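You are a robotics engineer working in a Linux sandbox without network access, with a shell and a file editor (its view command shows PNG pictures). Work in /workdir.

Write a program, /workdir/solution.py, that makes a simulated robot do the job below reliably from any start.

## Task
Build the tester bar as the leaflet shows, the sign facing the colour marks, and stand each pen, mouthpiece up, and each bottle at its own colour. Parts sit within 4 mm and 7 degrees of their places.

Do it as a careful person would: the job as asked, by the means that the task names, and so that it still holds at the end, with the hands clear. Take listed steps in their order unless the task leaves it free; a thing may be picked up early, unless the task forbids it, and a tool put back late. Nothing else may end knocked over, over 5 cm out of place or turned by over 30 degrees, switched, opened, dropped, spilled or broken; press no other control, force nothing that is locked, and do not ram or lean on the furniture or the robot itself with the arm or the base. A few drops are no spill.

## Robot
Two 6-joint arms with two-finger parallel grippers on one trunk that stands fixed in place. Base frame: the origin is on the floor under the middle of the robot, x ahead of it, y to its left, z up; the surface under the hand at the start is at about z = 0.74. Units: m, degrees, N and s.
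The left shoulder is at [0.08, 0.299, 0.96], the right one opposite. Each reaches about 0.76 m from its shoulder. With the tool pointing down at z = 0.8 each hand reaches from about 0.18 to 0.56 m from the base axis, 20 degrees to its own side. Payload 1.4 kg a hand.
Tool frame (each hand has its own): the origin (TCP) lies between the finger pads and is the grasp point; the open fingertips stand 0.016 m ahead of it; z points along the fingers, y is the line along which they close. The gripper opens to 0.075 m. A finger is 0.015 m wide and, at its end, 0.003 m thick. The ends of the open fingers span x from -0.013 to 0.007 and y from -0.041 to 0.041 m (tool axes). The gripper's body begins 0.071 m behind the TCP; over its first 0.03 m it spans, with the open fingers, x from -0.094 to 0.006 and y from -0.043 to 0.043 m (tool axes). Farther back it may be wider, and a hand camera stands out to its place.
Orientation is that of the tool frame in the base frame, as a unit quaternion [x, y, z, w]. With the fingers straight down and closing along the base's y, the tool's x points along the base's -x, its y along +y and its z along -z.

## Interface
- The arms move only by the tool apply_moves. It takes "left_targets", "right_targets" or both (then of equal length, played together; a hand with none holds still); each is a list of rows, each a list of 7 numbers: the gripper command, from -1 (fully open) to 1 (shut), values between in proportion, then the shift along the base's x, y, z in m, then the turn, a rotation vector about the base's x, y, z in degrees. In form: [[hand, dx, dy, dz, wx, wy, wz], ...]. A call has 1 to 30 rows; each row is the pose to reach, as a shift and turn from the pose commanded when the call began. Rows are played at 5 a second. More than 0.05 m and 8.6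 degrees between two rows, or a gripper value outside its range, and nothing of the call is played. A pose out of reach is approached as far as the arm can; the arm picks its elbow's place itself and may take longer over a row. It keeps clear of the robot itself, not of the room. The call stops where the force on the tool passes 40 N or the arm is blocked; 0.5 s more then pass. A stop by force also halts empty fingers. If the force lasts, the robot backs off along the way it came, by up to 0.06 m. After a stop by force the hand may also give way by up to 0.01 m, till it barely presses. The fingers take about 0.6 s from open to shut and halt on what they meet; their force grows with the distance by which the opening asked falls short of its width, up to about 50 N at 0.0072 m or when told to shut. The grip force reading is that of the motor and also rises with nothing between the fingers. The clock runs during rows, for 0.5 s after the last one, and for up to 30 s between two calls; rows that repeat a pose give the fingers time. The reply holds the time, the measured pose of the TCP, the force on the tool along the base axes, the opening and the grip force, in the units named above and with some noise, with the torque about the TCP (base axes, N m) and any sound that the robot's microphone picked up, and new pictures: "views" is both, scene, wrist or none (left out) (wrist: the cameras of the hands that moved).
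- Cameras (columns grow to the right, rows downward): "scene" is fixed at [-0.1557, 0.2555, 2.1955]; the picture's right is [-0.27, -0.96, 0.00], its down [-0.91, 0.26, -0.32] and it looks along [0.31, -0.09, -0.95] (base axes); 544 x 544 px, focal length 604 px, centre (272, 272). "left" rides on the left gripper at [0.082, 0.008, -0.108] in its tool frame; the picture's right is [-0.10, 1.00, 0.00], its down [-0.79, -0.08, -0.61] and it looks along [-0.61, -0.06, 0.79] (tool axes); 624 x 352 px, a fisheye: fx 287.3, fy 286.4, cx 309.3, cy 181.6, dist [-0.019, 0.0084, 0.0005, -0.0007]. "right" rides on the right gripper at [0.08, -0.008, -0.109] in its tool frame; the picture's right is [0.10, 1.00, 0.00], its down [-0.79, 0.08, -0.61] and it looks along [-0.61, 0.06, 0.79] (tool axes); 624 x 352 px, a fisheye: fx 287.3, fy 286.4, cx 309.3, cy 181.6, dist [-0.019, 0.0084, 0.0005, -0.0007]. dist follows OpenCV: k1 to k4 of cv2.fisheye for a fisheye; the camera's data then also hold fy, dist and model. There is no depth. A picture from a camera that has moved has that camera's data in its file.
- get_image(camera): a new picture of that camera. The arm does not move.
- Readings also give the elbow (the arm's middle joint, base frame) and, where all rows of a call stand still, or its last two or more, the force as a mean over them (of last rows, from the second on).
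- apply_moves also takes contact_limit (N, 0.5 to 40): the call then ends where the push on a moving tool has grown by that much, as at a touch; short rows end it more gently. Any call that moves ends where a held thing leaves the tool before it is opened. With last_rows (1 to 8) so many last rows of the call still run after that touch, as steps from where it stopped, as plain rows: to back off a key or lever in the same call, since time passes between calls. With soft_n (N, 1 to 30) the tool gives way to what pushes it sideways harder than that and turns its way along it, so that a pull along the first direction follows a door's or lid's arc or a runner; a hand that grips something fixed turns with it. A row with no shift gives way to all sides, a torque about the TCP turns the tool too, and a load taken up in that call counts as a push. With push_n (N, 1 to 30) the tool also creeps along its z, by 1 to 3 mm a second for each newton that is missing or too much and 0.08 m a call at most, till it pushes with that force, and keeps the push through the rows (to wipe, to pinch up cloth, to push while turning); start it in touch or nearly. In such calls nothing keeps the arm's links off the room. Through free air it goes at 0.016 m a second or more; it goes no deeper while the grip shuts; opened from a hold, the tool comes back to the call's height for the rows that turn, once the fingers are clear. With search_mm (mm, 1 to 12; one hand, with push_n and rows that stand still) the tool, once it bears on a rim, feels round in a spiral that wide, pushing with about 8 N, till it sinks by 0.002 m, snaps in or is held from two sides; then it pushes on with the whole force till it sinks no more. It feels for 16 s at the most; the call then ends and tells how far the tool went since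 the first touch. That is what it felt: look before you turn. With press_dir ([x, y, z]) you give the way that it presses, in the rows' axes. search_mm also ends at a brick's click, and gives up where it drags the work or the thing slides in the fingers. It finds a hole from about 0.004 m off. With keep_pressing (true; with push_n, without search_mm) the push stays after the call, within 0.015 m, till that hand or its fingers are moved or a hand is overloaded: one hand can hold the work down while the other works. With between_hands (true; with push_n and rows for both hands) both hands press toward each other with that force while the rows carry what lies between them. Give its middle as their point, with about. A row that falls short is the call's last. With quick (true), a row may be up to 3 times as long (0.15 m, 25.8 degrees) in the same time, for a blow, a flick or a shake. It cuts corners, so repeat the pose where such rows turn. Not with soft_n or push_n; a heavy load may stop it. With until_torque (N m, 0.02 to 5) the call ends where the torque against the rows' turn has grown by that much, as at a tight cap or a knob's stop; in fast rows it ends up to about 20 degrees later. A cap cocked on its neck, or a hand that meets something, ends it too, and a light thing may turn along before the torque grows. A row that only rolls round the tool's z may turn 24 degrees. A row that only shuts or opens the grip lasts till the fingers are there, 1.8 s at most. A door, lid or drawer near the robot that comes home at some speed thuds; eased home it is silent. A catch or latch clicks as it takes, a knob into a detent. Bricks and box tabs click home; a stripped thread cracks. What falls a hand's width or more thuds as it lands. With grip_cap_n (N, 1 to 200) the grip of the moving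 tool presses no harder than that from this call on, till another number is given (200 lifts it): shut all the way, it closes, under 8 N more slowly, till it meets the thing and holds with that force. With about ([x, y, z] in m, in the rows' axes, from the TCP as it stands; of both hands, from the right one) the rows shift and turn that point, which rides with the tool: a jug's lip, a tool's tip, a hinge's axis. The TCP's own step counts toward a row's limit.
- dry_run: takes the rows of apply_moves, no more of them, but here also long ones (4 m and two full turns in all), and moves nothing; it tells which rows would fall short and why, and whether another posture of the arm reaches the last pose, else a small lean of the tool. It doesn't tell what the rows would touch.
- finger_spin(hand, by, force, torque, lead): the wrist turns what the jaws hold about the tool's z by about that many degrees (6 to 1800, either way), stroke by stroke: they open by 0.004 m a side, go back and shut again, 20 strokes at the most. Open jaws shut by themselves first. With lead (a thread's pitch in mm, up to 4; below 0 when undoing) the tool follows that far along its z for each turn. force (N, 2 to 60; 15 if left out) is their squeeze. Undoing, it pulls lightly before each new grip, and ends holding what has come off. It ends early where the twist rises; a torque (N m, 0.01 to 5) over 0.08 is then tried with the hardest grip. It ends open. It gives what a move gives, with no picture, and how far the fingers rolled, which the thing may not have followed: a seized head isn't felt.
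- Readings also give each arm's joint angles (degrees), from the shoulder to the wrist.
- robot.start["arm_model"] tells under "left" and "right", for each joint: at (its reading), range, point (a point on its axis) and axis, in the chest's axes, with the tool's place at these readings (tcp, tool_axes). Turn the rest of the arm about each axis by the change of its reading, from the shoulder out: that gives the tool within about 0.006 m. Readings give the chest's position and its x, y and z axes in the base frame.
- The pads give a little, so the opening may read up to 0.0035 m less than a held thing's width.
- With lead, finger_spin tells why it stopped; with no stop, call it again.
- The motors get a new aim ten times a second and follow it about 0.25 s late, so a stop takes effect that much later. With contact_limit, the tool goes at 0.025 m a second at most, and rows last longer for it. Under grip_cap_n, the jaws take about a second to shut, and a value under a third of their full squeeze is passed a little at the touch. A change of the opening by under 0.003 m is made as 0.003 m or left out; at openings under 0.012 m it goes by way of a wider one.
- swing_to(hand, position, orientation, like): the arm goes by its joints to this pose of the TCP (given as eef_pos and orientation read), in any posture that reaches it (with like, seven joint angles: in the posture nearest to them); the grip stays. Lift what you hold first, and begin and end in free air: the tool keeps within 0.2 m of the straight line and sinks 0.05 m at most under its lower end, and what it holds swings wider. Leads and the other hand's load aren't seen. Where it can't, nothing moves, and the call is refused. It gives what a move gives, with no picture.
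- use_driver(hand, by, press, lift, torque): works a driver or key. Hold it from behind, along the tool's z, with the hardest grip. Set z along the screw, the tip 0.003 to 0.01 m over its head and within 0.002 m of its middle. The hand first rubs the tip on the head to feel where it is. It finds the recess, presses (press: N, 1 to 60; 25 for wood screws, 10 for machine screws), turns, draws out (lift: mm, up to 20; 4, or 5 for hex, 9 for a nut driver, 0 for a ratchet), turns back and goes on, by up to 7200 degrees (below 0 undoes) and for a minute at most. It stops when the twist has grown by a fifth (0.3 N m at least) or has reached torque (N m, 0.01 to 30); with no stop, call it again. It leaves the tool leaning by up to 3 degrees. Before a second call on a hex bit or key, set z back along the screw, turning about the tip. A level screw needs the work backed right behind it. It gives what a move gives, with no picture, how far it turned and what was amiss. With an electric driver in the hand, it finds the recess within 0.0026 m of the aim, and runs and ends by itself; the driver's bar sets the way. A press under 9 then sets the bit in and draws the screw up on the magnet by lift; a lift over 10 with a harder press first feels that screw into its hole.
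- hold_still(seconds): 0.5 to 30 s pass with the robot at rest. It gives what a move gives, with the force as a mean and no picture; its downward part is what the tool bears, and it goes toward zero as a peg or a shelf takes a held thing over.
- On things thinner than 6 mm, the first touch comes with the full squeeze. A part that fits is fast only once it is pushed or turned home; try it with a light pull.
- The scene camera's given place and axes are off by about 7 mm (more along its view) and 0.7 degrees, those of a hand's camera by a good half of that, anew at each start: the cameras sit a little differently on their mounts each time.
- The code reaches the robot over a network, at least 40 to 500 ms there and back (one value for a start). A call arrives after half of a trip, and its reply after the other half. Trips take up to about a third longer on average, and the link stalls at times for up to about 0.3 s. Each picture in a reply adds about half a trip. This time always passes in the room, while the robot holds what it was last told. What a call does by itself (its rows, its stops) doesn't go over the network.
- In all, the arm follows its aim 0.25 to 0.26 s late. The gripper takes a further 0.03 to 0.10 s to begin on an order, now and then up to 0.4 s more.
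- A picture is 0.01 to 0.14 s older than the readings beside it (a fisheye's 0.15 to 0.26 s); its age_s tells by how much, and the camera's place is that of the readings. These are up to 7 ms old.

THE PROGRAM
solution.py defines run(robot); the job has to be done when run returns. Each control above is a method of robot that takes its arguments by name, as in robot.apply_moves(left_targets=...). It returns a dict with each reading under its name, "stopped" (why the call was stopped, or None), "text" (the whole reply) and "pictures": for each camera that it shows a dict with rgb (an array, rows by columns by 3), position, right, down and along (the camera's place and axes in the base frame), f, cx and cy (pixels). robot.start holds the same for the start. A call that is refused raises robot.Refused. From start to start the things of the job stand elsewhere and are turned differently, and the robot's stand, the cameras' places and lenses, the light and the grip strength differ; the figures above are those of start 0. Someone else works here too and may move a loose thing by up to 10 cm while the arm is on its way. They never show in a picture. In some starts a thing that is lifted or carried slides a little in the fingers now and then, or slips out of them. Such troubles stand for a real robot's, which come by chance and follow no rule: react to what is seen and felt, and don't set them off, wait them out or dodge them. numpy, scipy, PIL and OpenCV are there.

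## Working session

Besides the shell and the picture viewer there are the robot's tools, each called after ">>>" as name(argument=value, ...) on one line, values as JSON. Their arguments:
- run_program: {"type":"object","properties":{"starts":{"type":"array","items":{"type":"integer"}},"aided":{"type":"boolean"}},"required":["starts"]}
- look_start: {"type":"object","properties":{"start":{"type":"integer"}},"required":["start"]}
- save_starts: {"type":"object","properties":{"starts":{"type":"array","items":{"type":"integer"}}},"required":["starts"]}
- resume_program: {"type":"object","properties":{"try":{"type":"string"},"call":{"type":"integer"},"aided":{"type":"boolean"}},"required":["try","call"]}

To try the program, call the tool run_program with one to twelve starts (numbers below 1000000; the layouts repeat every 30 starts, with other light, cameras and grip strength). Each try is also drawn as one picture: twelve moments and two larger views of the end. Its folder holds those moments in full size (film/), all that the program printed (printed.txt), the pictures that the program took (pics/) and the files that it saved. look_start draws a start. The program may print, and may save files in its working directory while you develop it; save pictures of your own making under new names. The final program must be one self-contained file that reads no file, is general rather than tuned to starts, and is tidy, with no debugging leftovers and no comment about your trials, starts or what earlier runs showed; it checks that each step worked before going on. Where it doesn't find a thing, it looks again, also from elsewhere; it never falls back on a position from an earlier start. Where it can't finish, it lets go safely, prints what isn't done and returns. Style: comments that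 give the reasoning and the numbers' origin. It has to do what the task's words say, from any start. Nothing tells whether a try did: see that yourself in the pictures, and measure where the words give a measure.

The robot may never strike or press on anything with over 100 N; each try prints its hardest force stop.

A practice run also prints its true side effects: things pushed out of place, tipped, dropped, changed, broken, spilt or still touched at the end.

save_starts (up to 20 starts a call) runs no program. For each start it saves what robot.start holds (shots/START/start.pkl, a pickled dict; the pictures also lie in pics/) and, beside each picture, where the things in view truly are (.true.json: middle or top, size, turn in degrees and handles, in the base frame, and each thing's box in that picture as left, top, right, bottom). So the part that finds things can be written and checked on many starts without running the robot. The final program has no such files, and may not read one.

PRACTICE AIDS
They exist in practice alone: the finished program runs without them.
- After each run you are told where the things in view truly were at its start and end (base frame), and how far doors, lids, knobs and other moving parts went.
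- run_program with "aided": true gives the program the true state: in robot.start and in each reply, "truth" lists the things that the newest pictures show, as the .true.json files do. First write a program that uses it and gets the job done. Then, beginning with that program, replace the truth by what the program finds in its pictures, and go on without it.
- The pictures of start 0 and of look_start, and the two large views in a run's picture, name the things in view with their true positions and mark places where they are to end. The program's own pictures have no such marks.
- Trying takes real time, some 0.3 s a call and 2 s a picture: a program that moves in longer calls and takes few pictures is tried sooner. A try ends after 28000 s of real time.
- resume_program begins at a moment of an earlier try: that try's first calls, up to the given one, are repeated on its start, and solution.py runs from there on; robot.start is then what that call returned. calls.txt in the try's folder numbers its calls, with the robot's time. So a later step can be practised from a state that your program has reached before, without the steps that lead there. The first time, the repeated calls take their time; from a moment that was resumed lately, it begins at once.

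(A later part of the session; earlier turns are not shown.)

View /workdir/v/a.png

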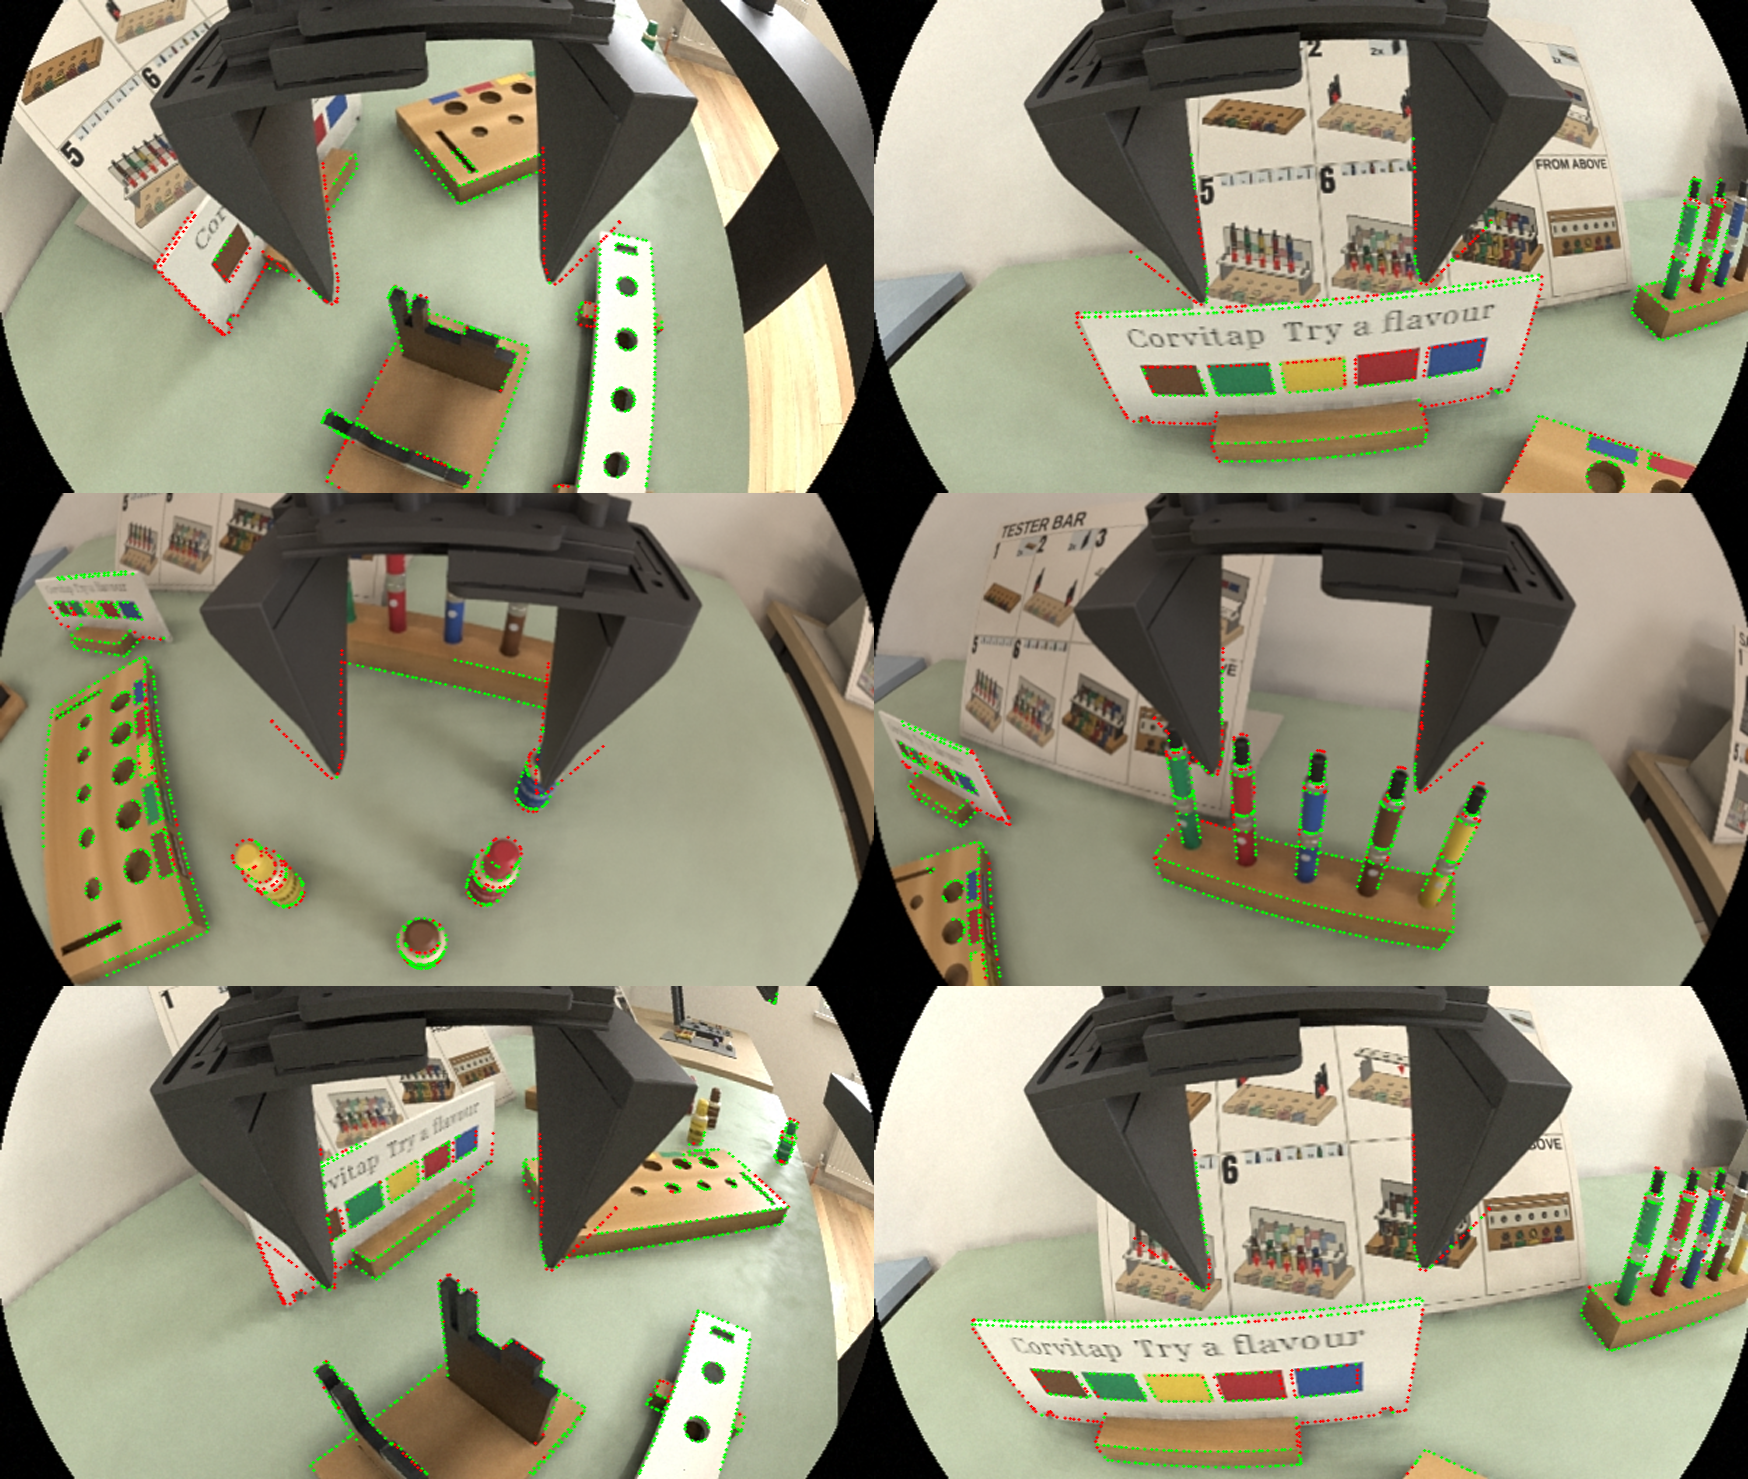

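```bash
cd /workdir && ls -la . src dev && wc -l src/* && cat build.py
```

```text
.:
total 136
drwxr-xr-x  9 agent agent  4096 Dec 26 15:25 .
drwxr-xr-x 22 root  root   4096 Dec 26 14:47 ..
-rw-r--r--  1 agent agent   262 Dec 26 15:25 build.py
-rw-r--r--  1 agent agent 69537 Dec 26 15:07 cal1.pkl
-rw-r--r--  1 agent agent   372 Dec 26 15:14 cal1x.pkl
drwxr-xr-x  3 agent agent  4096 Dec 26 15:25 dev
-rw-r--r--  1 agent agent  1095 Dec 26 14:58 kin0.py
-rw-r--r--  1 agent agent   751 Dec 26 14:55 lay.py
-rw-r--r--  1 agent agent   562 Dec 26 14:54 mont.py
drwxr-xr-x  2 agent agent  4096 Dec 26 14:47 pics
drwxr-xr-x  7 agent agent  4096 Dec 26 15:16 runs
-rw-r--r--  1 agent agent   701 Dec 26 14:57 sheet.py
drwxr-xr-x 32 agent agent  4096 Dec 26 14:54 shots
-rw-r--r--  1 agent agent  3713 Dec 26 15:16 solution.py
drwxr-xr-x  2 agent agent  4096 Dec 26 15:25 src
drwxr-xr-x  3 agent agent  4096 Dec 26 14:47 start0
drwxr-xr-x  2 agent agent  4096 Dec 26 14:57 v

dev:
total 68
drwxr-xr-x 3 agent agent  4096 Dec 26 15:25 .
drwxr-xr-x 9 agent agent  4096 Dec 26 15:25 ..
drwxr-xr-x 2 agent agent  4096 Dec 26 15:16 __pycache__
-rw-r--r-- 1 agent agent  2063 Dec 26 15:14 calib1.py
-rw-r--r-- 1 agent agent  4568 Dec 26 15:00 core0.py
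-rw-r--r-- 1 agent agent  3988 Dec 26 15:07 fit0.py
-rw-r--r-- 1 agent agent  3672 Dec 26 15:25 geofit.py
-rw-r--r-- 1 agent agent 32705 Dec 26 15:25 sol.py
-rw-r--r-- 1 agent agent   247 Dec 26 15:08 truth.py

src:
total 44
drwxr-xr-x 2 agent agent  4096 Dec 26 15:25 .
drwxr-xr-x 9 agent agent  4096 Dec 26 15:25 ..
-rw-r--r-- 1 agent agent  5622 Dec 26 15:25 10_geom.py
-rw-r--r-- 1 agent agent  6616 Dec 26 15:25 20_shapes.py
-rw-r--r-- 1 agent agent 20467 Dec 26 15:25 30_vision.py
  164 src/10_geom.py
  145 src/20_shapes.py
  402 src/30_vision.py
  711 total
import glob,sys
src=''.join(open(f).read() for f in sorted(glob.glob('/workdir/src/*.py')))
open('/workdir/dev/sol.py','w').write(src)
if len(sys.argv)>1:
    open('/workdir/solution.py','w').write(src+(open(sys.argv[1]).read() if sys.argv[1]!='final' else ''))
```

```bash
cd /workdir && cat src/10_geom.py src/20_shapes.py
```

```text
import itertools

import cv2
import numpy as np
from scipy.optimize import linear_sum_assignment
from scipy.spatial import ConvexHull
from scipy.spatial.transform import Rotation

MM = 0.001
DEG = np.pi / 180
TABLE_Z = 0.74  # given with the robot's data; refined from the pictures
SIDES = {"left": 1, "right": -1}


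class Trouble(Exception):
    """A step did not work and cannot be retried from where it stands."""


# ---------------------------------------------------------------- poses (4 x 4 matrices)

def pose(rotation=np.eye(3), position=(0, 0, 0)):
    T = np.eye(4)
    T[:3, :3], T[:3, 3] = rotation, position
    return T


def shift(x=0.0, y=0.0, z=0.0):
    return pose(position=(x, y, z))


def turn(axis, degrees):
    i, j = {"x": (1, 2), "y": (2, 0), "z": (0, 1)}[axis]
    T = np.eye(4)
    T[i, i] = T[j, j] = np.cos(degrees * DEG)
    T[j, i] = np.sin(degrees * DEG)
    T[i, j] = -T[j, i]
    return T


def flat(x, y, yaw, z=0.0):
    return shift(x, y, z) @ turn("z", yaw)


def inverse(T):
    return pose(T[:3, :3].T, -T[:3, :3].T @ T[:3, 3])


def apply(T, points):
    return np.asarray(points) @ T[:3, :3].T + T[:3, 3]


def nudge(step):
    """Pose from a shift (m) and a rotation vector (rad)."""
    return pose(cv2.Rodrigues(np.array(step[3:], float))[0], step[:3])


def rotation_vector(T):
    return Rotation.from_matrix(T[:3, :3]).as_rotvec()


def blend(A, B, part):
    """The pose that part of the way along the straight line from A to B."""
    rotation = nudge(np.r_[0, 0, 0, rotation_vector(B @ inverse(A)) * part]) @ A
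    return pose(rotation[:3, :3], A[:3, 3] + (B[:3, 3] - A[:3, 3]) * part)


def apart(A, B):
    """Distance (m) and angle (degrees) between two poses."""
    cosine = (np.sum(A[:3, :3] * B[:3, :3]) - 1) / 2
    return np.linalg.norm(A[:3, 3] - B[:3, 3]), np.arccos(np.clip(cosine, -1, 1)) / DEG


def yaw_of(T):
    return np.arctan2(T[1, 0], T[0, 0]) / DEG


def tilt_of(T):
    return np.arccos(np.clip(T[2, 2], -1, 1)) / DEG


def wrap(degrees):
    return (degrees + 180) % 360 - 180


def unit(vectors):
    return vectors / (np.linalg.norm(vectors, axis=-1, keepdims=True) + 1e-12)


DOWN = pose(np.diag([-1.0, 1.0, -1.0]))  # fingers straight down, closing along y


def hand(position, yaw=0.0, pitch=0.0, roll=0.0):
    """Tool pose whose fingers lean from straight down by pitch, toward the heading yaw."""
    return shift(*position) @ turn("z", yaw) @ turn("y", -pitch) @ turn("x", roll) @ DOWN


# ---------------------------------------------------------------- the arm's kinematics

# Link lengths and joint ranges are those of robot.start["arm_model"], turned into the posture
# with the upper arm upright, the forearm level and the tool down. The third of the seven
# joint readings belongs to no joint and is left out.
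SHOULDER = np.array([0.06, 0.3, 0.96])
SHOULDER_OFFSET, UPPER_ARM, FOREARM, WRIST_LINK = 0.02, 0.264, (0.245, 0.06), 0.0741
WRIST_IN_TOOL = np.array([-0.044, 0.0, -0.1663])
JOINT_MIN = np.array([-148.0, -88, 2, -88, 2, -118])
JOINT_MAX = np.array([173.0, 118, 175, 88, 178, 118])


def shoulder(side):
    return SHOULDER * [1, SIDES[side], 1]


def heading(side, point):
    """Direction (degrees) in which the arm's first axis sees a point."""
    away = np.asarray(point)[:2] - shoulder(side)[:2]
    return np.arctan2(away[1], away[0]) / DEG


def link_frames(side, q):
    """Frames of the six joints and of the tool."""
    s = SIDES[side]
    steps = [shift(*shoulder(side)) @ turn("z", -s * q[0]),
             shift(SHOULDER_OFFSET) @ turn("y", q[1]),
             shift(z=UPPER_ARM) @ turn("y", q[2] - 90),
             shift(FOREARM[0], 0, FOREARM[1]) @ turn("y", q[3] - 90),
             shift(z=-WRIST_LINK) @ turn("x", s * (q[4] - 90)),
             turn("z", s * q[5]),
             DOWN @ shift(*-WRIST_IN_TOOL)]
    return list(itertools.accumulate(steps, np.matmul))


def forward(side, q):
    return link_frames(side, q)[-1]


def joint_twists(side, q):
    """Per radian of each joint (columns): the velocity at the origin and the spin."""
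    s, frames = SIDES[side], link_frames(side, q)
    axes = np.array([sign * F[:3, k] for F, (sign, k) in
                     zip(frames, [(-s, 2), (1, 1), (1, 1), (1, 1), (s, 0), (s, 2)])])
    origins = np.array([F[:3, 3] for F in frames[:6]])
    return np.hstack([np.cross(origins, axes), axes]).T


def solve_joints(side, T):
    """Joint angles (elbow up) for a tool pose, and the room left to the nearest limit (degrees)."""
    s = SIDES[side]
    wrist = apply(T, WRIST_IN_TOOL) - shoulder(side)
    azimuth = np.arctan2(wrist[1], wrist[0]) / DEG
    M = turn("z", -azimuth) @ T @ DOWN
    pitch = np.arctan2(M[0, 2], M[2, 2])
    out = np.hypot(wrist[0], wrist[1]) - SHOULDER_OFFSET + WRIST_LINK * np.sin(pitch)
    up = wrist[2] + WRIST_LINK * np.cos(pitch)
    forearm = np.hypot(*FOREARM)
    cosine = (out ** 2 + up ** 2 - UPPER_ARM ** 2 - forearm ** 2) / (2 * UPPER_ARM * forearm)
    bend = np.arccos(np.clip(cosine, -1, 1))
    lean = np.arctan2(out, up) - np.arctan2(forearm * np.sin(bend), UPPER_ARM + forearm * np.cos(bend))
    elbow = bend + np.arctan2(FOREARM[1], FOREARM[0])
    q = np.array([-s * azimuth, lean / DEG, elbow / DEG, 180 + (pitch - lean - elbow) / DEG,
                  90 - s * np.arcsin(np.clip(M[1, 2], -1, 1)) / DEG, s * np.arctan2(M[1, 0], M[1, 1]) / DEG])
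    # Near full stretch a millimetre takes degrees, so the last 10 degrees of bend count as a limit.
    stretch = (bend / DEG - 10) / 2 if cosine < 1 else -5 - 100 * (cosine - 1)
    return q, min((q - JOINT_MIN).min(), (JOINT_MAX - q).min(), stretch)


# ---------------------------------------------------------------- the things, as convex solids

# Sizes are in mm, measured from the hand cameras' pictures. Colours are typical RGB values;
# only their ratios are used, so the light and the camera's cast do not matter.
TABLE = (170, 182, 155)
WOOD, BLOCK, HOLE, SLOT = (205, 155, 100), (165, 118, 72), (115, 80, 48), (60, 42, 26)
DARK, WHITE, SILVER, IVORY = (52, 52, 54), (228, 224, 216), (180, 178, 168), (205, 195, 170)
COLOURS = {"brown": (112, 72, 50), "green": (50, 145, 95), "yellow": (222, 190, 75),
           "red": (170, 52, 58), "blue": (58, 88, 160)}  # in the leaflet's order
UNREAD = (115, 105, 90)  # stands for a colour that has not been read yet

BASE_HEIGHT = 21.5
PITCH = 40.0  # from hole to hole
PEN_ROW, BOTTLE_ROW = 9.9, -32.4
SLOT_X, SLOT_Y = 112.0, 21.9
PANEL_BODY, TAB_TOP, PANEL_TOP = 62.0, 74.0, 88.0
TAB_Y, FORK_Y = -12.0, 22.0
PEN_RADIUS, PEN_LENGTH = 7.0, 128.0
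BOTTLE_RADIUS, BOTTLE_HEIGHT = 11.0, 62.0
SIGN_HEIGHT, NOTCH = 88.0, 6.0


class Solid:
    """A convex piece of one colour, with sample points along its edges."""

    def __init__(self, corners, colour, print_only=False, role=None, edges=True):
        corners = np.array(corners, float) * MM
        self.colour, self.print_only, self.role = colour, print_only, role
        hull = ConvexHull(corners)
        _, first, face = np.unique(hull.equations.round(5) + 0.0, axis=0, return_index=True, return_inverse=True)
        self.normals, self.offsets = hull.equations[first, :3], -hull.equations[first, 3]
        self.corners = corners[hull.vertices]
        self.centre = (corners.min(0) + corners.max(0)) / 2
        self.radius = np.linalg.norm(corners - self.centre, axis=1).max()
        samples = []  # point, step along the edge, the two faces' normals
        for i, k in itertools.product(range(len(face) if edges else 0), range(3)):
            j = hull.neighbors[i, k]
            if i < j and face[i] != face[j]:
                a, b = corners[np.delete(hull.simplices[i], k)]
                n = int(np.ceil(np.linalg.norm(b - a) / (1.5 * MM)))
                samples += [[a + (b - a) * (m + 0.5) / n, (b - a) / n, self.normals[face[i]], self.normals[face[j]]]
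                            for m in range(n)]
        self.samples = np.reshape(samples, (-1, 4, 3))

    def distance(self, points):
        """Signed distance of points from the surface (a little too short off the corners)."""
        return (points @ self.normals.T - self.offsets).max(-1)


def box(x, y, z, colour, **options):
    return Solid(list(itertools.product(x, y, z)), colour, **options)


def ring(radius, z, x=0.0, y=0.0):
    angles = np.arange(20) * 18 * DEG  # 20 corners, 0.6 % out, straddle the true circle
    return [(x + 1.006 * radius * np.cos(a), y + 1.006 * radius * np.sin(a), z) for a in angles]


def drum(radius, z, colour, x=0.0, y=0.0, **options):
    return Solid(ring(radius, z[0], x, y) + ring(radius, z[1], x, y), colour, **options)


def span(middle, half):
    return middle - half, middle + half


def printed(z):
    """Holes and prints are drawn as patches that stand a hair proud of their face."""
    return z - 1.5, z + 0.03


def base_shape():
    """Origin in the middle of the top; the colour marks lie toward -y."""
    solids = [box(span(0, 130), span(0, 60), (-BASE_HEIGHT, 0), WOOD)]
    for k, name in enumerate(COLOURS):
        x = (k - 2) * PITCH
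        solids += [drum(7.55, printed(0), HOLE, x, PEN_ROW, print_only=True),
                   drum(11.4, printed(0), HOLE, x, BOTTLE_ROW, print_only=True),
                   box(span(x, 16), (-58.5, -47.7), printed(0), COLOURS[name], print_only=True, role=k)]
    return solids + [box(span(x, 3.1), span(SLOT_Y, 30.3), printed(0), SLOT, print_only=True)
                     for x in (-SLOT_X, SLOT_X)]


def panel_shape():
    """Origin in the middle of the foot; the fork lies toward +y."""
    def tongue(middle, half, top):
        rings = [(PANEL_BODY - 2, 0), (top - 1.5, 0), (top, 0.8)]  # chamfered tip
        return Solid([(x, y, z) for z, cut in rings for x in span(0, 3 - cut) for y in span(middle, half - cut)], DARK)
    return [box(span(0, 3), span(0, 30), (0, PANEL_BODY), DARK), tongue(TAB_Y, 8, TAB_TOP),
            tongue(FORK_Y - 5.25, 2.75, PANEL_TOP), tongue(FORK_Y + 5.25, 2.75, PANEL_TOP)]


def shelf_shape():
    """Origin in the middle of the underside."""
    gap = (95, 90, 75)
    return ([box(span(0, 124), span(0, 21), (0, 6), WHITE)]
            + [drum(7.5, printed(6), gap, k * PITCH, print_only=True) for k in range(-2, 3)]
            + [box(span(x, 3.4), span(0, 8.4), printed(6), gap, print_only=True) for x in (-SLOT_X, SLOT_X)])


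def sign_shape():
    """Origin in the middle of the lower edge; the print faces -y."""
    face = (200, 197, 190)
    solids = [box(span(0, 124), span(0, 2), (NOTCH, SIGN_HEIGHT), face)]
    solids += [box(x, span(0, 2), (0, NOTCH + 1), face) for x in ((-124, -115.5), (-108.5, 108.5), (115.5, 124))]
    return solids + [box(span((k - 2) * 39.0, 16.5), (-2.03, -0.5), (28, 52), colour, print_only=True)
                     for k, colour in enumerate(COLOURS.values())]


def pen_shape():
    """Origin in the middle of the foot."""
    bands = [(0, 3, SILVER), (3, 58, UNREAD), (58, 73, SILVER), (73, 106, UNREAD), (106, 111, SILVER)]
    return ([drum(PEN_RADIUS, (low, high), colour, role=0 if colour is UNREAD else None) for low, high, colour in bands]
            + [drum(4.25, (111, PEN_LENGTH), (35, 35, 35))])


def bottle_shape(colour):
    """Origin in the middle of the foot."""
    return [drum(BOTTLE_RADIUS, (0, 4), IVORY), drum(BOTTLE_RADIUS, (4, 35), colour, role=0),
            drum(BOTTLE_RADIUS, (35, 42), IVORY), drum(7.5, (42, BOTTLE_HEIGHT), colour, role=0)]


def block_shape(length, width, height):
    return [box(span(0, length / 2), span(0, width / 2), (0, height), BLOCK)]


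def rest_shape():
    return [box(span(x, 5), span(0, 30), (0, 14), BLOCK) for x in (-60, 60)]


# The finger's sections from its tip back: tool z, the span in tool x, the thickness.
FINGER = [(16, -4, 6, 2.5), (0, -15, 7, 7.5), (-20, -31, 8, 14), (-40, -55, 10, 24), (-56, -92, 10, 28)]


def finger_shape(sign):
    """Origin on the gripping face; the finger's back lies toward sign * y."""
    def section(z, low, high, thick):
        return [(x, sign * y, z) for x in (low, high) for y in (0, thick)]
    return [Solid(section(*a) + section(*b), DARK, edges=a[0] >= 0) for a, b in zip(FINGER, FINGER[1:])]


def palm_shape():
    return [box((-96, 12), span(0, 70), (-88, -54), DARK, edges=False)]
```

```bash
cd /workdir && cat src/30_vision.py
```

```text
# ---------------------------------------------------------------- pictures

def sample(image, pixels):
    """Bilinear look-up of any number of pixel positions."""
    points = pixels.reshape(-1, 2).astype(np.float32)
    grid = np.vstack([points, np.zeros((1024 - len(points) % 1024, 2), np.float32)]).reshape(-1, 1024, 2)
    values = cv2.remap(image, grid, None, cv2.INTER_LINEAR).reshape(-1, *image.shape[2:])
    return values[:len(points)].reshape(*pixels.shape[:-1], *image.shape[2:])


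def tones(rgb):
    """Log brightness and two log colour ratios: gain and cast only add a constant to each.

    Shade changes brightness far more than hue, so the ratios count for more."""
    mix = np.array([[0.3, 0.3, 0.3], [1.4, -1.4, 0.0], [0.5, 0.5, -1.0]], np.float32)
    return np.log(np.asarray(rgb, np.float32) + 15) @ mix.T


class Picture:
    """One picture, with its lens and the node of the camera that took it."""

    def __init__(self, data, camera):
        self.camera, self.rgb = camera, np.asarray(data["rgb"])
        self.focal = np.array([data["f"], data.get("fy", data["f"])])
        self.middle, self.dist = np.array([data["cx"], data["cy"]]), data.get("dist")
        self.smooth = cv2.GaussianBlur(self.rgb.astype(np.float32), (0, 0), 0.7)  # takes the grain off
        self.usable = np.zeros(self.rgb.shape[:2], np.float32)
        self.usable[3:-3, 3:-3] = 1
        if self.dist is not None:  # the fisheye's image circle ends some 305 px from its middle
            rows, columns = np.indices(self.usable.shape)
            self.usable[np.hypot(columns - self.middle[0], rows - self.middle[1]) > 1.03 * self.focal[0]] = 0

    def stretch(self, angle):
        return 1 + angle ** 2 * np.polyval(self.dist[::-1], angle ** 2)

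    def project(self, points):
        """Pixels of points that are given in the camera's frame."""
        if self.dist is None:
            return points[..., :2] / np.maximum(points[..., 2:], MM) * self.focal + self.middle
        across = np.hypot(points[..., 0], points[..., 1]) + 1e-12
        angle = np.arctan2(across, points[..., 2])
        return points[..., :2] * (angle * self.stretch(angle) / across)[..., None] * self.focal + self.middle

    def pixels(self, points):
        return self.project(apply(inverse(self.camera.world), points))

    def rays(self, pixels):
        """Directions of the pixels' rays in the base frame."""
        xy = (pixels - self.middle) / self.focal
        rays = unit(np.c_[xy, np.ones(len(xy))])
        if self.dist is not None:
            angle = radius = np.linalg.norm(xy, axis=1)
            for _ in range(4):
                angle = radius / self.stretch(angle)
            rays = np.c_[unit(xy) * np.sin(angle)[:, None], np.cos(angle)]
        return rays @ self.camera.world[:3, :3].T


def camera_pose(data):
    u, _, v = np.linalg.svd(np.array([data["right"], data["down"], data["along"]]).T)
    return pose(u @ v, data["position"])


# ---------------------------------------------------------------- what the program believes

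class Node:
    """A frame that hangs on a parent frame, with or without a shape."""

    def __init__(self, name, parent=None, local=np.eye(4), solids=()):
        self.name, self.parent, self.local, self.solids = name, parent, local, list(solids)
        self.slots = None  # where its six unknowns sit in the filter, if it has any
        self.colour = None
        if solids:
            self.corners = np.vstack([s.corners for s in solids])
            self.centre = (self.corners.min(0) + self.corners.max(0)) / 2
            self.radius = np.linalg.norm(self.corners - self.centre, axis=1).max()
            self.samples = np.vstack([s.samples for s in solids])

    @property
    def world(self):
        return self.local if self.parent is None else self.parent.world @ self.local

    def lineage(self):
        return [self] + (self.parent.lineage() if self.parent else [])

    def twists(self):
        """How each unknown moves the frame: velocity at the origin and spin, as columns."""
        T = self.world
        return np.block([[T[:3, :3], np.cross(T[:3, 3], T[:3, :3].T).T], [np.zeros((3, 3)), T[:3, :3]]])

    def get(self):
        return self.local

    def put(self, saved, step):
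        self.local = saved @ nudge(step)

    def paint(self, name, role=0):
        self.colour = name
        for solid in self.solids:
            if solid.role == role:
                solid.colour = COLOURS[name]


class Joints(Node):
    """The tool's frame: the joints' readings plus an unknown lasting offset and an unknown play."""

    def __init__(self, side):
        self.side, self.readings, self.errors = side, np.zeros(6), np.zeros(12)
        super().__init__(side + " tool")

    @property
    def offsets(self):
        return (self.errors[:6] + self.errors[6:]) / DEG

    @property
    def angles(self):
        return self.readings + self.offsets

    def read(self, readings):
        self.readings = readings
        self.local = forward(self.side, self.angles)

    def twists(self):
        return np.tile(joint_twists(self.side, self.angles), 2)

    def get(self):
        return self.errors

    def put(self, saved, step):
        self.errors = saved + step
        self.read(self.readings)


def spread(mm, degrees):
    return np.r_[np.broadcast_to(mm, 3) * MM, np.broadcast_to(degrees, 3) * DEG]


def cast(bodies, origin, rays):
    """For each ray the distance, the body's index (or -1) and the shaded colour of its first hit."""
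    depth, owner = np.full(len(rays), np.inf), np.full(len(rays), -1)
    colour = np.tile(np.array(TABLE, float), (len(rays), 1))

    def through(directions, centre, radius):
        return directions @ centre >= np.sqrt(max(centre @ centre - radius ** 2, 0)) - 1e9 * (centre @ centre < radius ** 2)

    for index, body in enumerate(bodies):
        T = body.world
        near = np.flatnonzero(through(rays, apply(T, body.centre) - origin, body.radius))
        start, directions = apply(inverse(T), origin), rays[near] @ T[:3, :3]
        for solid in body.solids if len(near) else ():
            inside = through(directions, solid.centre - start, solid.radius)
            slope = directions[inside] @ solid.normals.T + 1e-12
            crossing = (solid.offsets - solid.normals @ start) / slope
            entries = np.where(slope < 0, crossing, -np.inf)
            entry, which = entries.max(1), near[inside]
            hit = (entry > 0) & (entry < np.where(slope > 0, crossing, np.inf).min(1)) & (entry < depth[which])
            upward = solid.normals[entries[hit].argmax(1)] @ T[2, :3]
            depth[which[hit]], owner[which[hit]] = entry[hit], index
            colour[which[hit]] = np.outer(0.8 + 0.2 * upward, solid.colour)  # the light comes from above
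    return depth, owner, colour


class Edges:
    """The points of the bodies' edges that a picture should show, and the contrast to expect there."""

    def __init__(self, picture, bodies, wanted):
        eye, parts = picture.camera.world[:3, 3], []
        for index, body in enumerate(bodies):
            if body not in wanted or not len(body.samples):
                continue
            T = body.world
            point, step, one, other = body.samples.transpose(1, 0, 2)
            toward = apply(inverse(T), eye) - point
            faces = (np.sum(one * toward, 1) > 0).astype(int) + (np.sum(other * toward, 1) > 0)
            keep = (faces == 1) | ((faces == 2) & (np.sum(one * other, 1) < 0.5))  # outlines and sharp creases
            pixel = picture.pixels(apply(T, point))
            along = picture.pixels(apply(T, point + step)) - pixel
            # Thin them out evenly to one in 4 px, as nearer ones would tell the same.
            keep &= np.arange(len(point)) * 0.618034 % 1 < np.linalg.norm(along, axis=1) / 4
            keep &= sample(picture.usable, pixel) > 0.99
            parts.append(np.c_[np.full(keep.sum(), index), point[keep], apply(T, point[keep]), pixel[keep], unit(along[keep])])
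        data = np.vstack(parts)
        pixel, along = data[:, 7:9], data[:, 9:11]
        across = along[:, ::-1] * [-1, 1]
        # Rays on the edge and to both sides of it tell whether it is hidden and what borders it.
        rays = picture.rays(np.vstack([pixel + k * across for k in (0, -1.3, 1.3, -4, 4)]))
        depth, owner, colour = (a.reshape(5, len(data), *a.shape[1:]) for a in cast(bodies, eye, rays))
        distance = np.linalg.norm(data[:, 4:7] - eye, axis=1)
        contrast = colour[2] - colour[1]
        keep = (depth[0] > distance - 0.7 * MM) & (np.linalg.norm(contrast, axis=1) > 22)
        keep &= ~((owner[1:] != data[:, 0]) & (depth[1:] < distance - 12 * MM)).any(0)  # too near a nearer outline
        self.bodies, self.owner, self.points = bodies, data[keep, 0].astype(int), data[keep, 1:4]
        self.along, self.across, self.contrast = along[keep], across[keep], unit(contrast[keep])

    def world(self):
        poses = np.array([body.world for body in self.bodies])[self.owner]
        return np.einsum("nij,nj->ni", poses[:, :3, :3], self.points) + poses[:, :3, 3]

    def measure(self, picture, reach):
        """Where the picture shows each point's edge, up to reach px across it, and whether it does."""
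        pixel = picture.pixels(self.world())
        steps = np.arange(-reach - 1, reach + 1.01, 0.5)
        line = pixel[:, None] + steps[:, None] * self.across[:, None]
        profile = sum(sample(picture.smooth, line + k * self.along[:, None]) for k in (-1, 0, 1)) / 3
        slope = profile[:, 2:] - profile[:, :-2]
        strength = np.linalg.norm(slope, axis=2)
        fitting = np.einsum("nsc,nc->ns", slope, self.contrast) > 0.1 * strength
        # Grain makes slopes of up to about 3 levels a pixel; beyond 20, more is no surer.
        middle = strength[:, 1:-1]
        peaks = (middle >= strength[:, 2:]) & (middle > strength[:, :-2]) & (middle > 3.5) & fitting[:, 1:-1]
        merit = peaks * np.minimum(middle, 20) * np.exp(-(steps[2:-2] / reach) ** 2)
        best, rows = merit.argmax(1), np.arange(len(pixel))
        before, at, after = (strength[rows, best + k] for k in range(3))
        offset = steps[best + 2] + 0.25 * (before - after) / np.minimum(before - 2 * at + after, -1e-6)
        return pixel + offset[:, None] * self.across, merit.max(1) > 0


class Belief:
    """All frames with one joint covariance: an iterated Kalman filter fed by edges in pictures.

    The same picture thus places the things and calibrates the arm and the camera's mount."""

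    def __init__(self):
        self.nodes, self.covariance = [], np.zeros((0, 0))

    def add(self, node, sigma=None):
        self.nodes.append(node)
        if sigma is not None:
            node.slots = len(self.covariance) + np.arange(len(sigma))
            self.covariance = np.pad(self.covariance, (0, len(sigma)))
            self.forget(node.slots, sigma)
        return node

    def forget(self, slots, sigma):
        self.covariance[slots, :] = self.covariance[:, slots] = 0
        self.covariance[slots, slots] = np.square(sigma)

    def loosen(self, node, sigma):
        self.covariance[node.slots, node.slots] += np.square(sigma)

    def hang(self, node, parent, world, sigma):
        """Put a node at a new place, on a new parent."""
        node.parent, node.local = parent, inverse(parent.world) @ world
        self.forget(node.slots, sigma)

    def bodies(self):
        return [node for node in self.nodes if node.solids]

    def family(self, root):
        return [body for body in self.bodies() if root in body.lineage()]

    def save(self):
        return {node: node.get() for node in self.nodes if node.slots is not None}

    def restore(self, saved, step=None):
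        for node, value in saved.items():
            node.put(value, np.zeros(len(node.slots)) if step is None else step[node.slots])

    def jacobian(self, picture, edges):
        """The edge points' pixels, and how the unknowns move them across their edges."""
        points = edges.world()
        pixel = picture.pixels(points)
        gradient = np.stack([np.sum((picture.pixels(points + 1e-5 * e) - pixel) * edges.across, 1) / 1e-5
                             for e in np.eye(3)], 1)
        wrench = np.c_[gradient, np.cross(points, gradient)]
        J = np.zeros((len(points), len(self.covariance)))
        for node in self.nodes:
            if node.slots is not None:
                moves = np.array([node in body.lineage() for body in edges.bodies], int)[edges.owner]
                moves -= node in picture.camera.lineage()
                if moves.any():
                    J[:, node.slots] = moves[:, None] * (wrench @ node.twists())
        return pixel, J

    def solve(self, picture, edges, targets, trust, scale, saved, step):
        """Two Gauss-Newton steps toward the measured edges; misses beyond scale px count for little."""
        for _ in range(2):
            pixel, J = self.jacobian(picture, edges)
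            miss = np.sum((targets - pixel) * edges.across, 1)
            weight = trust / (1 + (miss / scale) ** 2)
            information = J.T @ (J * weight[:, None])
            covariance = np.linalg.solve(np.eye(len(step)) + self.covariance @ information, self.covariance)
            step = covariance @ (J.T @ (weight * (miss + J @ step)))
            self.restore(saved, step)
        return step, (covariance + covariance.T) / 2

    def update(self, picture, wanted, hints=None, needed=()):
        """Fit the wanted bodies to a picture, and return the share of each one's edges that it shows.

        hints gives poses to begin the fit from. Nothing is kept unless all needed bodies fit."""
        bodies, saved = self.bodies(), self.save()
        step, covariance = np.zeros(len(self.covariance)), self.covariance
        if hints:
            for node, world in hints.items():
                node.local = inverse(node.parent.world) @ world
            edges = Edges(picture, bodies, [body for node in hints for body in self.family(node)])
            targets = picture.pixels(edges.world())
            self.restore(saved)
            step, _ = self.solve(picture, edges, targets, 1.0, 100, saved, step)
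        wanted, shares = list(wanted), {}
        for reaches in ((5, 3), (2,), (1.5,)):
            edges = Edges(picture, bodies, wanted)
            if not len(edges.owner):
                break
            for reach in reaches:
                targets, found = edges.measure(picture, reach)
                # Neighbouring points share their errors, so each counts as if it were 1 px unsure.
                step, covariance = self.solve(picture, edges, targets, 1.0 * found, reach / 3, saved, step)
            close = found & (np.abs(np.sum((targets - picture.pixels(edges.world())) * edges.across, 1)) < 1)
            for body in wanted:
                own = edges.owner == bodies.index(body)
                shares[body] = close[own].mean() if own.sum() >= 12 else np.nan
            wanted = [body for body in wanted if shares[body] >= SHOWN - 0.1]
            if not wanted:
                break
        if wanted and all(shares.get(body, 0) >= SHOWN for body in needed):
            self.covariance = covariance
        else:
            self.restore(saved)
        self.edges = edges
        return shares

    def search(self, picture, root, middle, reach, yaws, count=1):
        """The places within reach of middle where the picture looks most like a thing on the table.

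        Returns (score, pose) pairs, best first; the score is the share of the thing's contrast that
        the picture bears out."""
        kept, eye = root.local, picture.camera.world[:3, 3]
        family, start = self.family(root), root.world
        size = np.ptp(np.vstack([apply(inverse(start) @ body.world, body.corners) for body in family]), axis=0)
        distance = np.linalg.norm(np.r_[middle, start[2, 3]] - eye)
        pixel = distance / picture.focal[0]
        grid = max(1.3 * pixel, min(size[:2]) / 10, min(reach) / 60)
        usable = picture.usable * self.unhidden(picture, family)
        # A template holds as long as the line of sight changes by no more than some 7 degrees.
        tiles = [np.arange(n) * 2 * r / n - r + r / n for r, n in
                 zip(reach, np.ceil(np.array(reach) / (0.12 * distance)).astype(int))]
        half = [r / len(t) for r, t in zip(reach, tiles)]

        def scan(image, centre, yaw, half, grid):
            world = shift(*centre - start[:2, 3]) @ start @ turn("z", yaw)
            root.local = inverse(root.parent.world) @ world
            moves = np.array([(x, y, 0) for x in np.arange(-half[0], half[0] + grid / 2, grid)
                              for y in np.arange(-half[1], half[1] + grid / 2, grid)])
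            scores = likeness(picture, image, usable, family, moves)
            return scores.max(), shift(*moves[scores.argmax()]) @ world

        coarse = cv2.GaussianBlur(tones(picture.smooth), (0, 0), 0.5 * grid / pixel)
        found = [scan(coarse, np.add(middle, tile), yaw, half, grid)
                 for tile in itertools.product(*tiles) for yaw in yaws]
        fine, results = tones(picture.smooth), []
        spacing = yaws[1] - yaws[0] if len(yaws) > 1 else 0
        for _, world in sorted(found, key=lambda pair: -pair[0])[:count + 2]:
            yaw = yaw_of(inverse(start) @ world)
            results.append(max((scan(fine, world[:2, 3], yaw + k, (grid, grid), grid / 3)
                                for k in np.unique(np.linspace(-0.6, 0.6, 5) * spacing)), key=lambda pair: pair[0]))
        root.local = kept
        return sorted(results, key=lambda pair: -pair[0])[:count]

    def unhidden(self, picture, family):
        """Mask of the pixels that neither hand, nor what it holds, covers."""
        hands = [body for body in self.bodies()
                 if isinstance(body.lineage()[-1], Joints) and body not in family]
        height, width = picture.usable.shape
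        pixels = np.stack(np.meshgrid(np.arange(1.5, width, 4), np.arange(1.5, height, 4)), -1)
        _, owner, _ = cast(hands, picture.camera.world[:3, 3], picture.rays(pixels.reshape(-1, 2)))
        free = cv2.erode((owner < 0).astype(np.float32).reshape(pixels.shape[:2]), np.ones((3, 3)))
        return cv2.resize(free, (width, height), interpolation=cv2.INTER_NEAREST)


SHOWN = 0.55  # a thing in its place shows 0.7 or more of its edges; by chance some 0.3 are met


def likeness(picture, image, usable, family, moves):
    """Score of the bodies' rendering against a picture's tones, for each of many shifts."""
    eye = picture.camera.world[:3, 3]
    corners = np.vstack([apply(body.world, body.corners) for body in family])
    pixels = picture.pixels(corners)
    low, size = pixels.min(0), np.ptp(pixels, axis=0)
    step = max(0.8, np.sqrt(ConvexHull(pixels, qhull_options="QJ").volume / 350))  # some 350 rays on the thing
    grid = np.stack(np.meshgrid(*[np.arange(a - 4 * step, a + b + 4 * step, step) for a, b in zip(low, size)]), -1)
    rays = picture.rays(grid.reshape(-1, 2))
    depth, owner, colour = cast(family, eye, rays)
    on = (owner >= 0).reshape(grid.shape[:2]).astype(np.uint8)
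    keep = cv2.dilate(on, np.ones((7, 7))).ravel() > 0  # the thing and a rim of table round it
    if not on.any():
        return np.zeros(len(moves))
    depth = np.where(owner >= 0, depth, np.linalg.norm(corners.mean(0) - eye))
    points = (eye + rays * depth[:, None])[keep]
    template = cv2.GaussianBlur(tones(colour).reshape(*on.shape, 3), (0, 0), 0.6).reshape(-1, 3)[keep]
    view = inverse(picture.camera.world)
    where = picture.project((apply(view, points)[None] + (moves @ view[:3, :3].T)[:, None]).astype(np.float32))
    seen, weight = sample(image, where), sample(usable, where)
    total = weight.sum(1, keepdims=True) + 1e-6
    seen_mean, template_mean = np.einsum("mn,mnc->mc", weight, seen) / total, weight @ template / total
    both = np.einsum("mn,mnc,nc->m", weight, seen, template) / total[:, 0] - np.sum(seen_mean * template_mean, 1)
    seen_power = np.einsum("mn,mnc,mnc->m", weight, seen, seen) / total[:, 0] - np.sum(seen_mean ** 2, 1)
    template_power = weight @ np.sum(template ** 2, 1) / total[:, 0] - np.sum(template_mean ** 2, 1)
    in_view = np.minimum(1, weight.mean(1) / 0.5)  # half of the thing is enough to know it by
    return 2 * both / (seen_power + template_power + 1e-3) * in_view
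```

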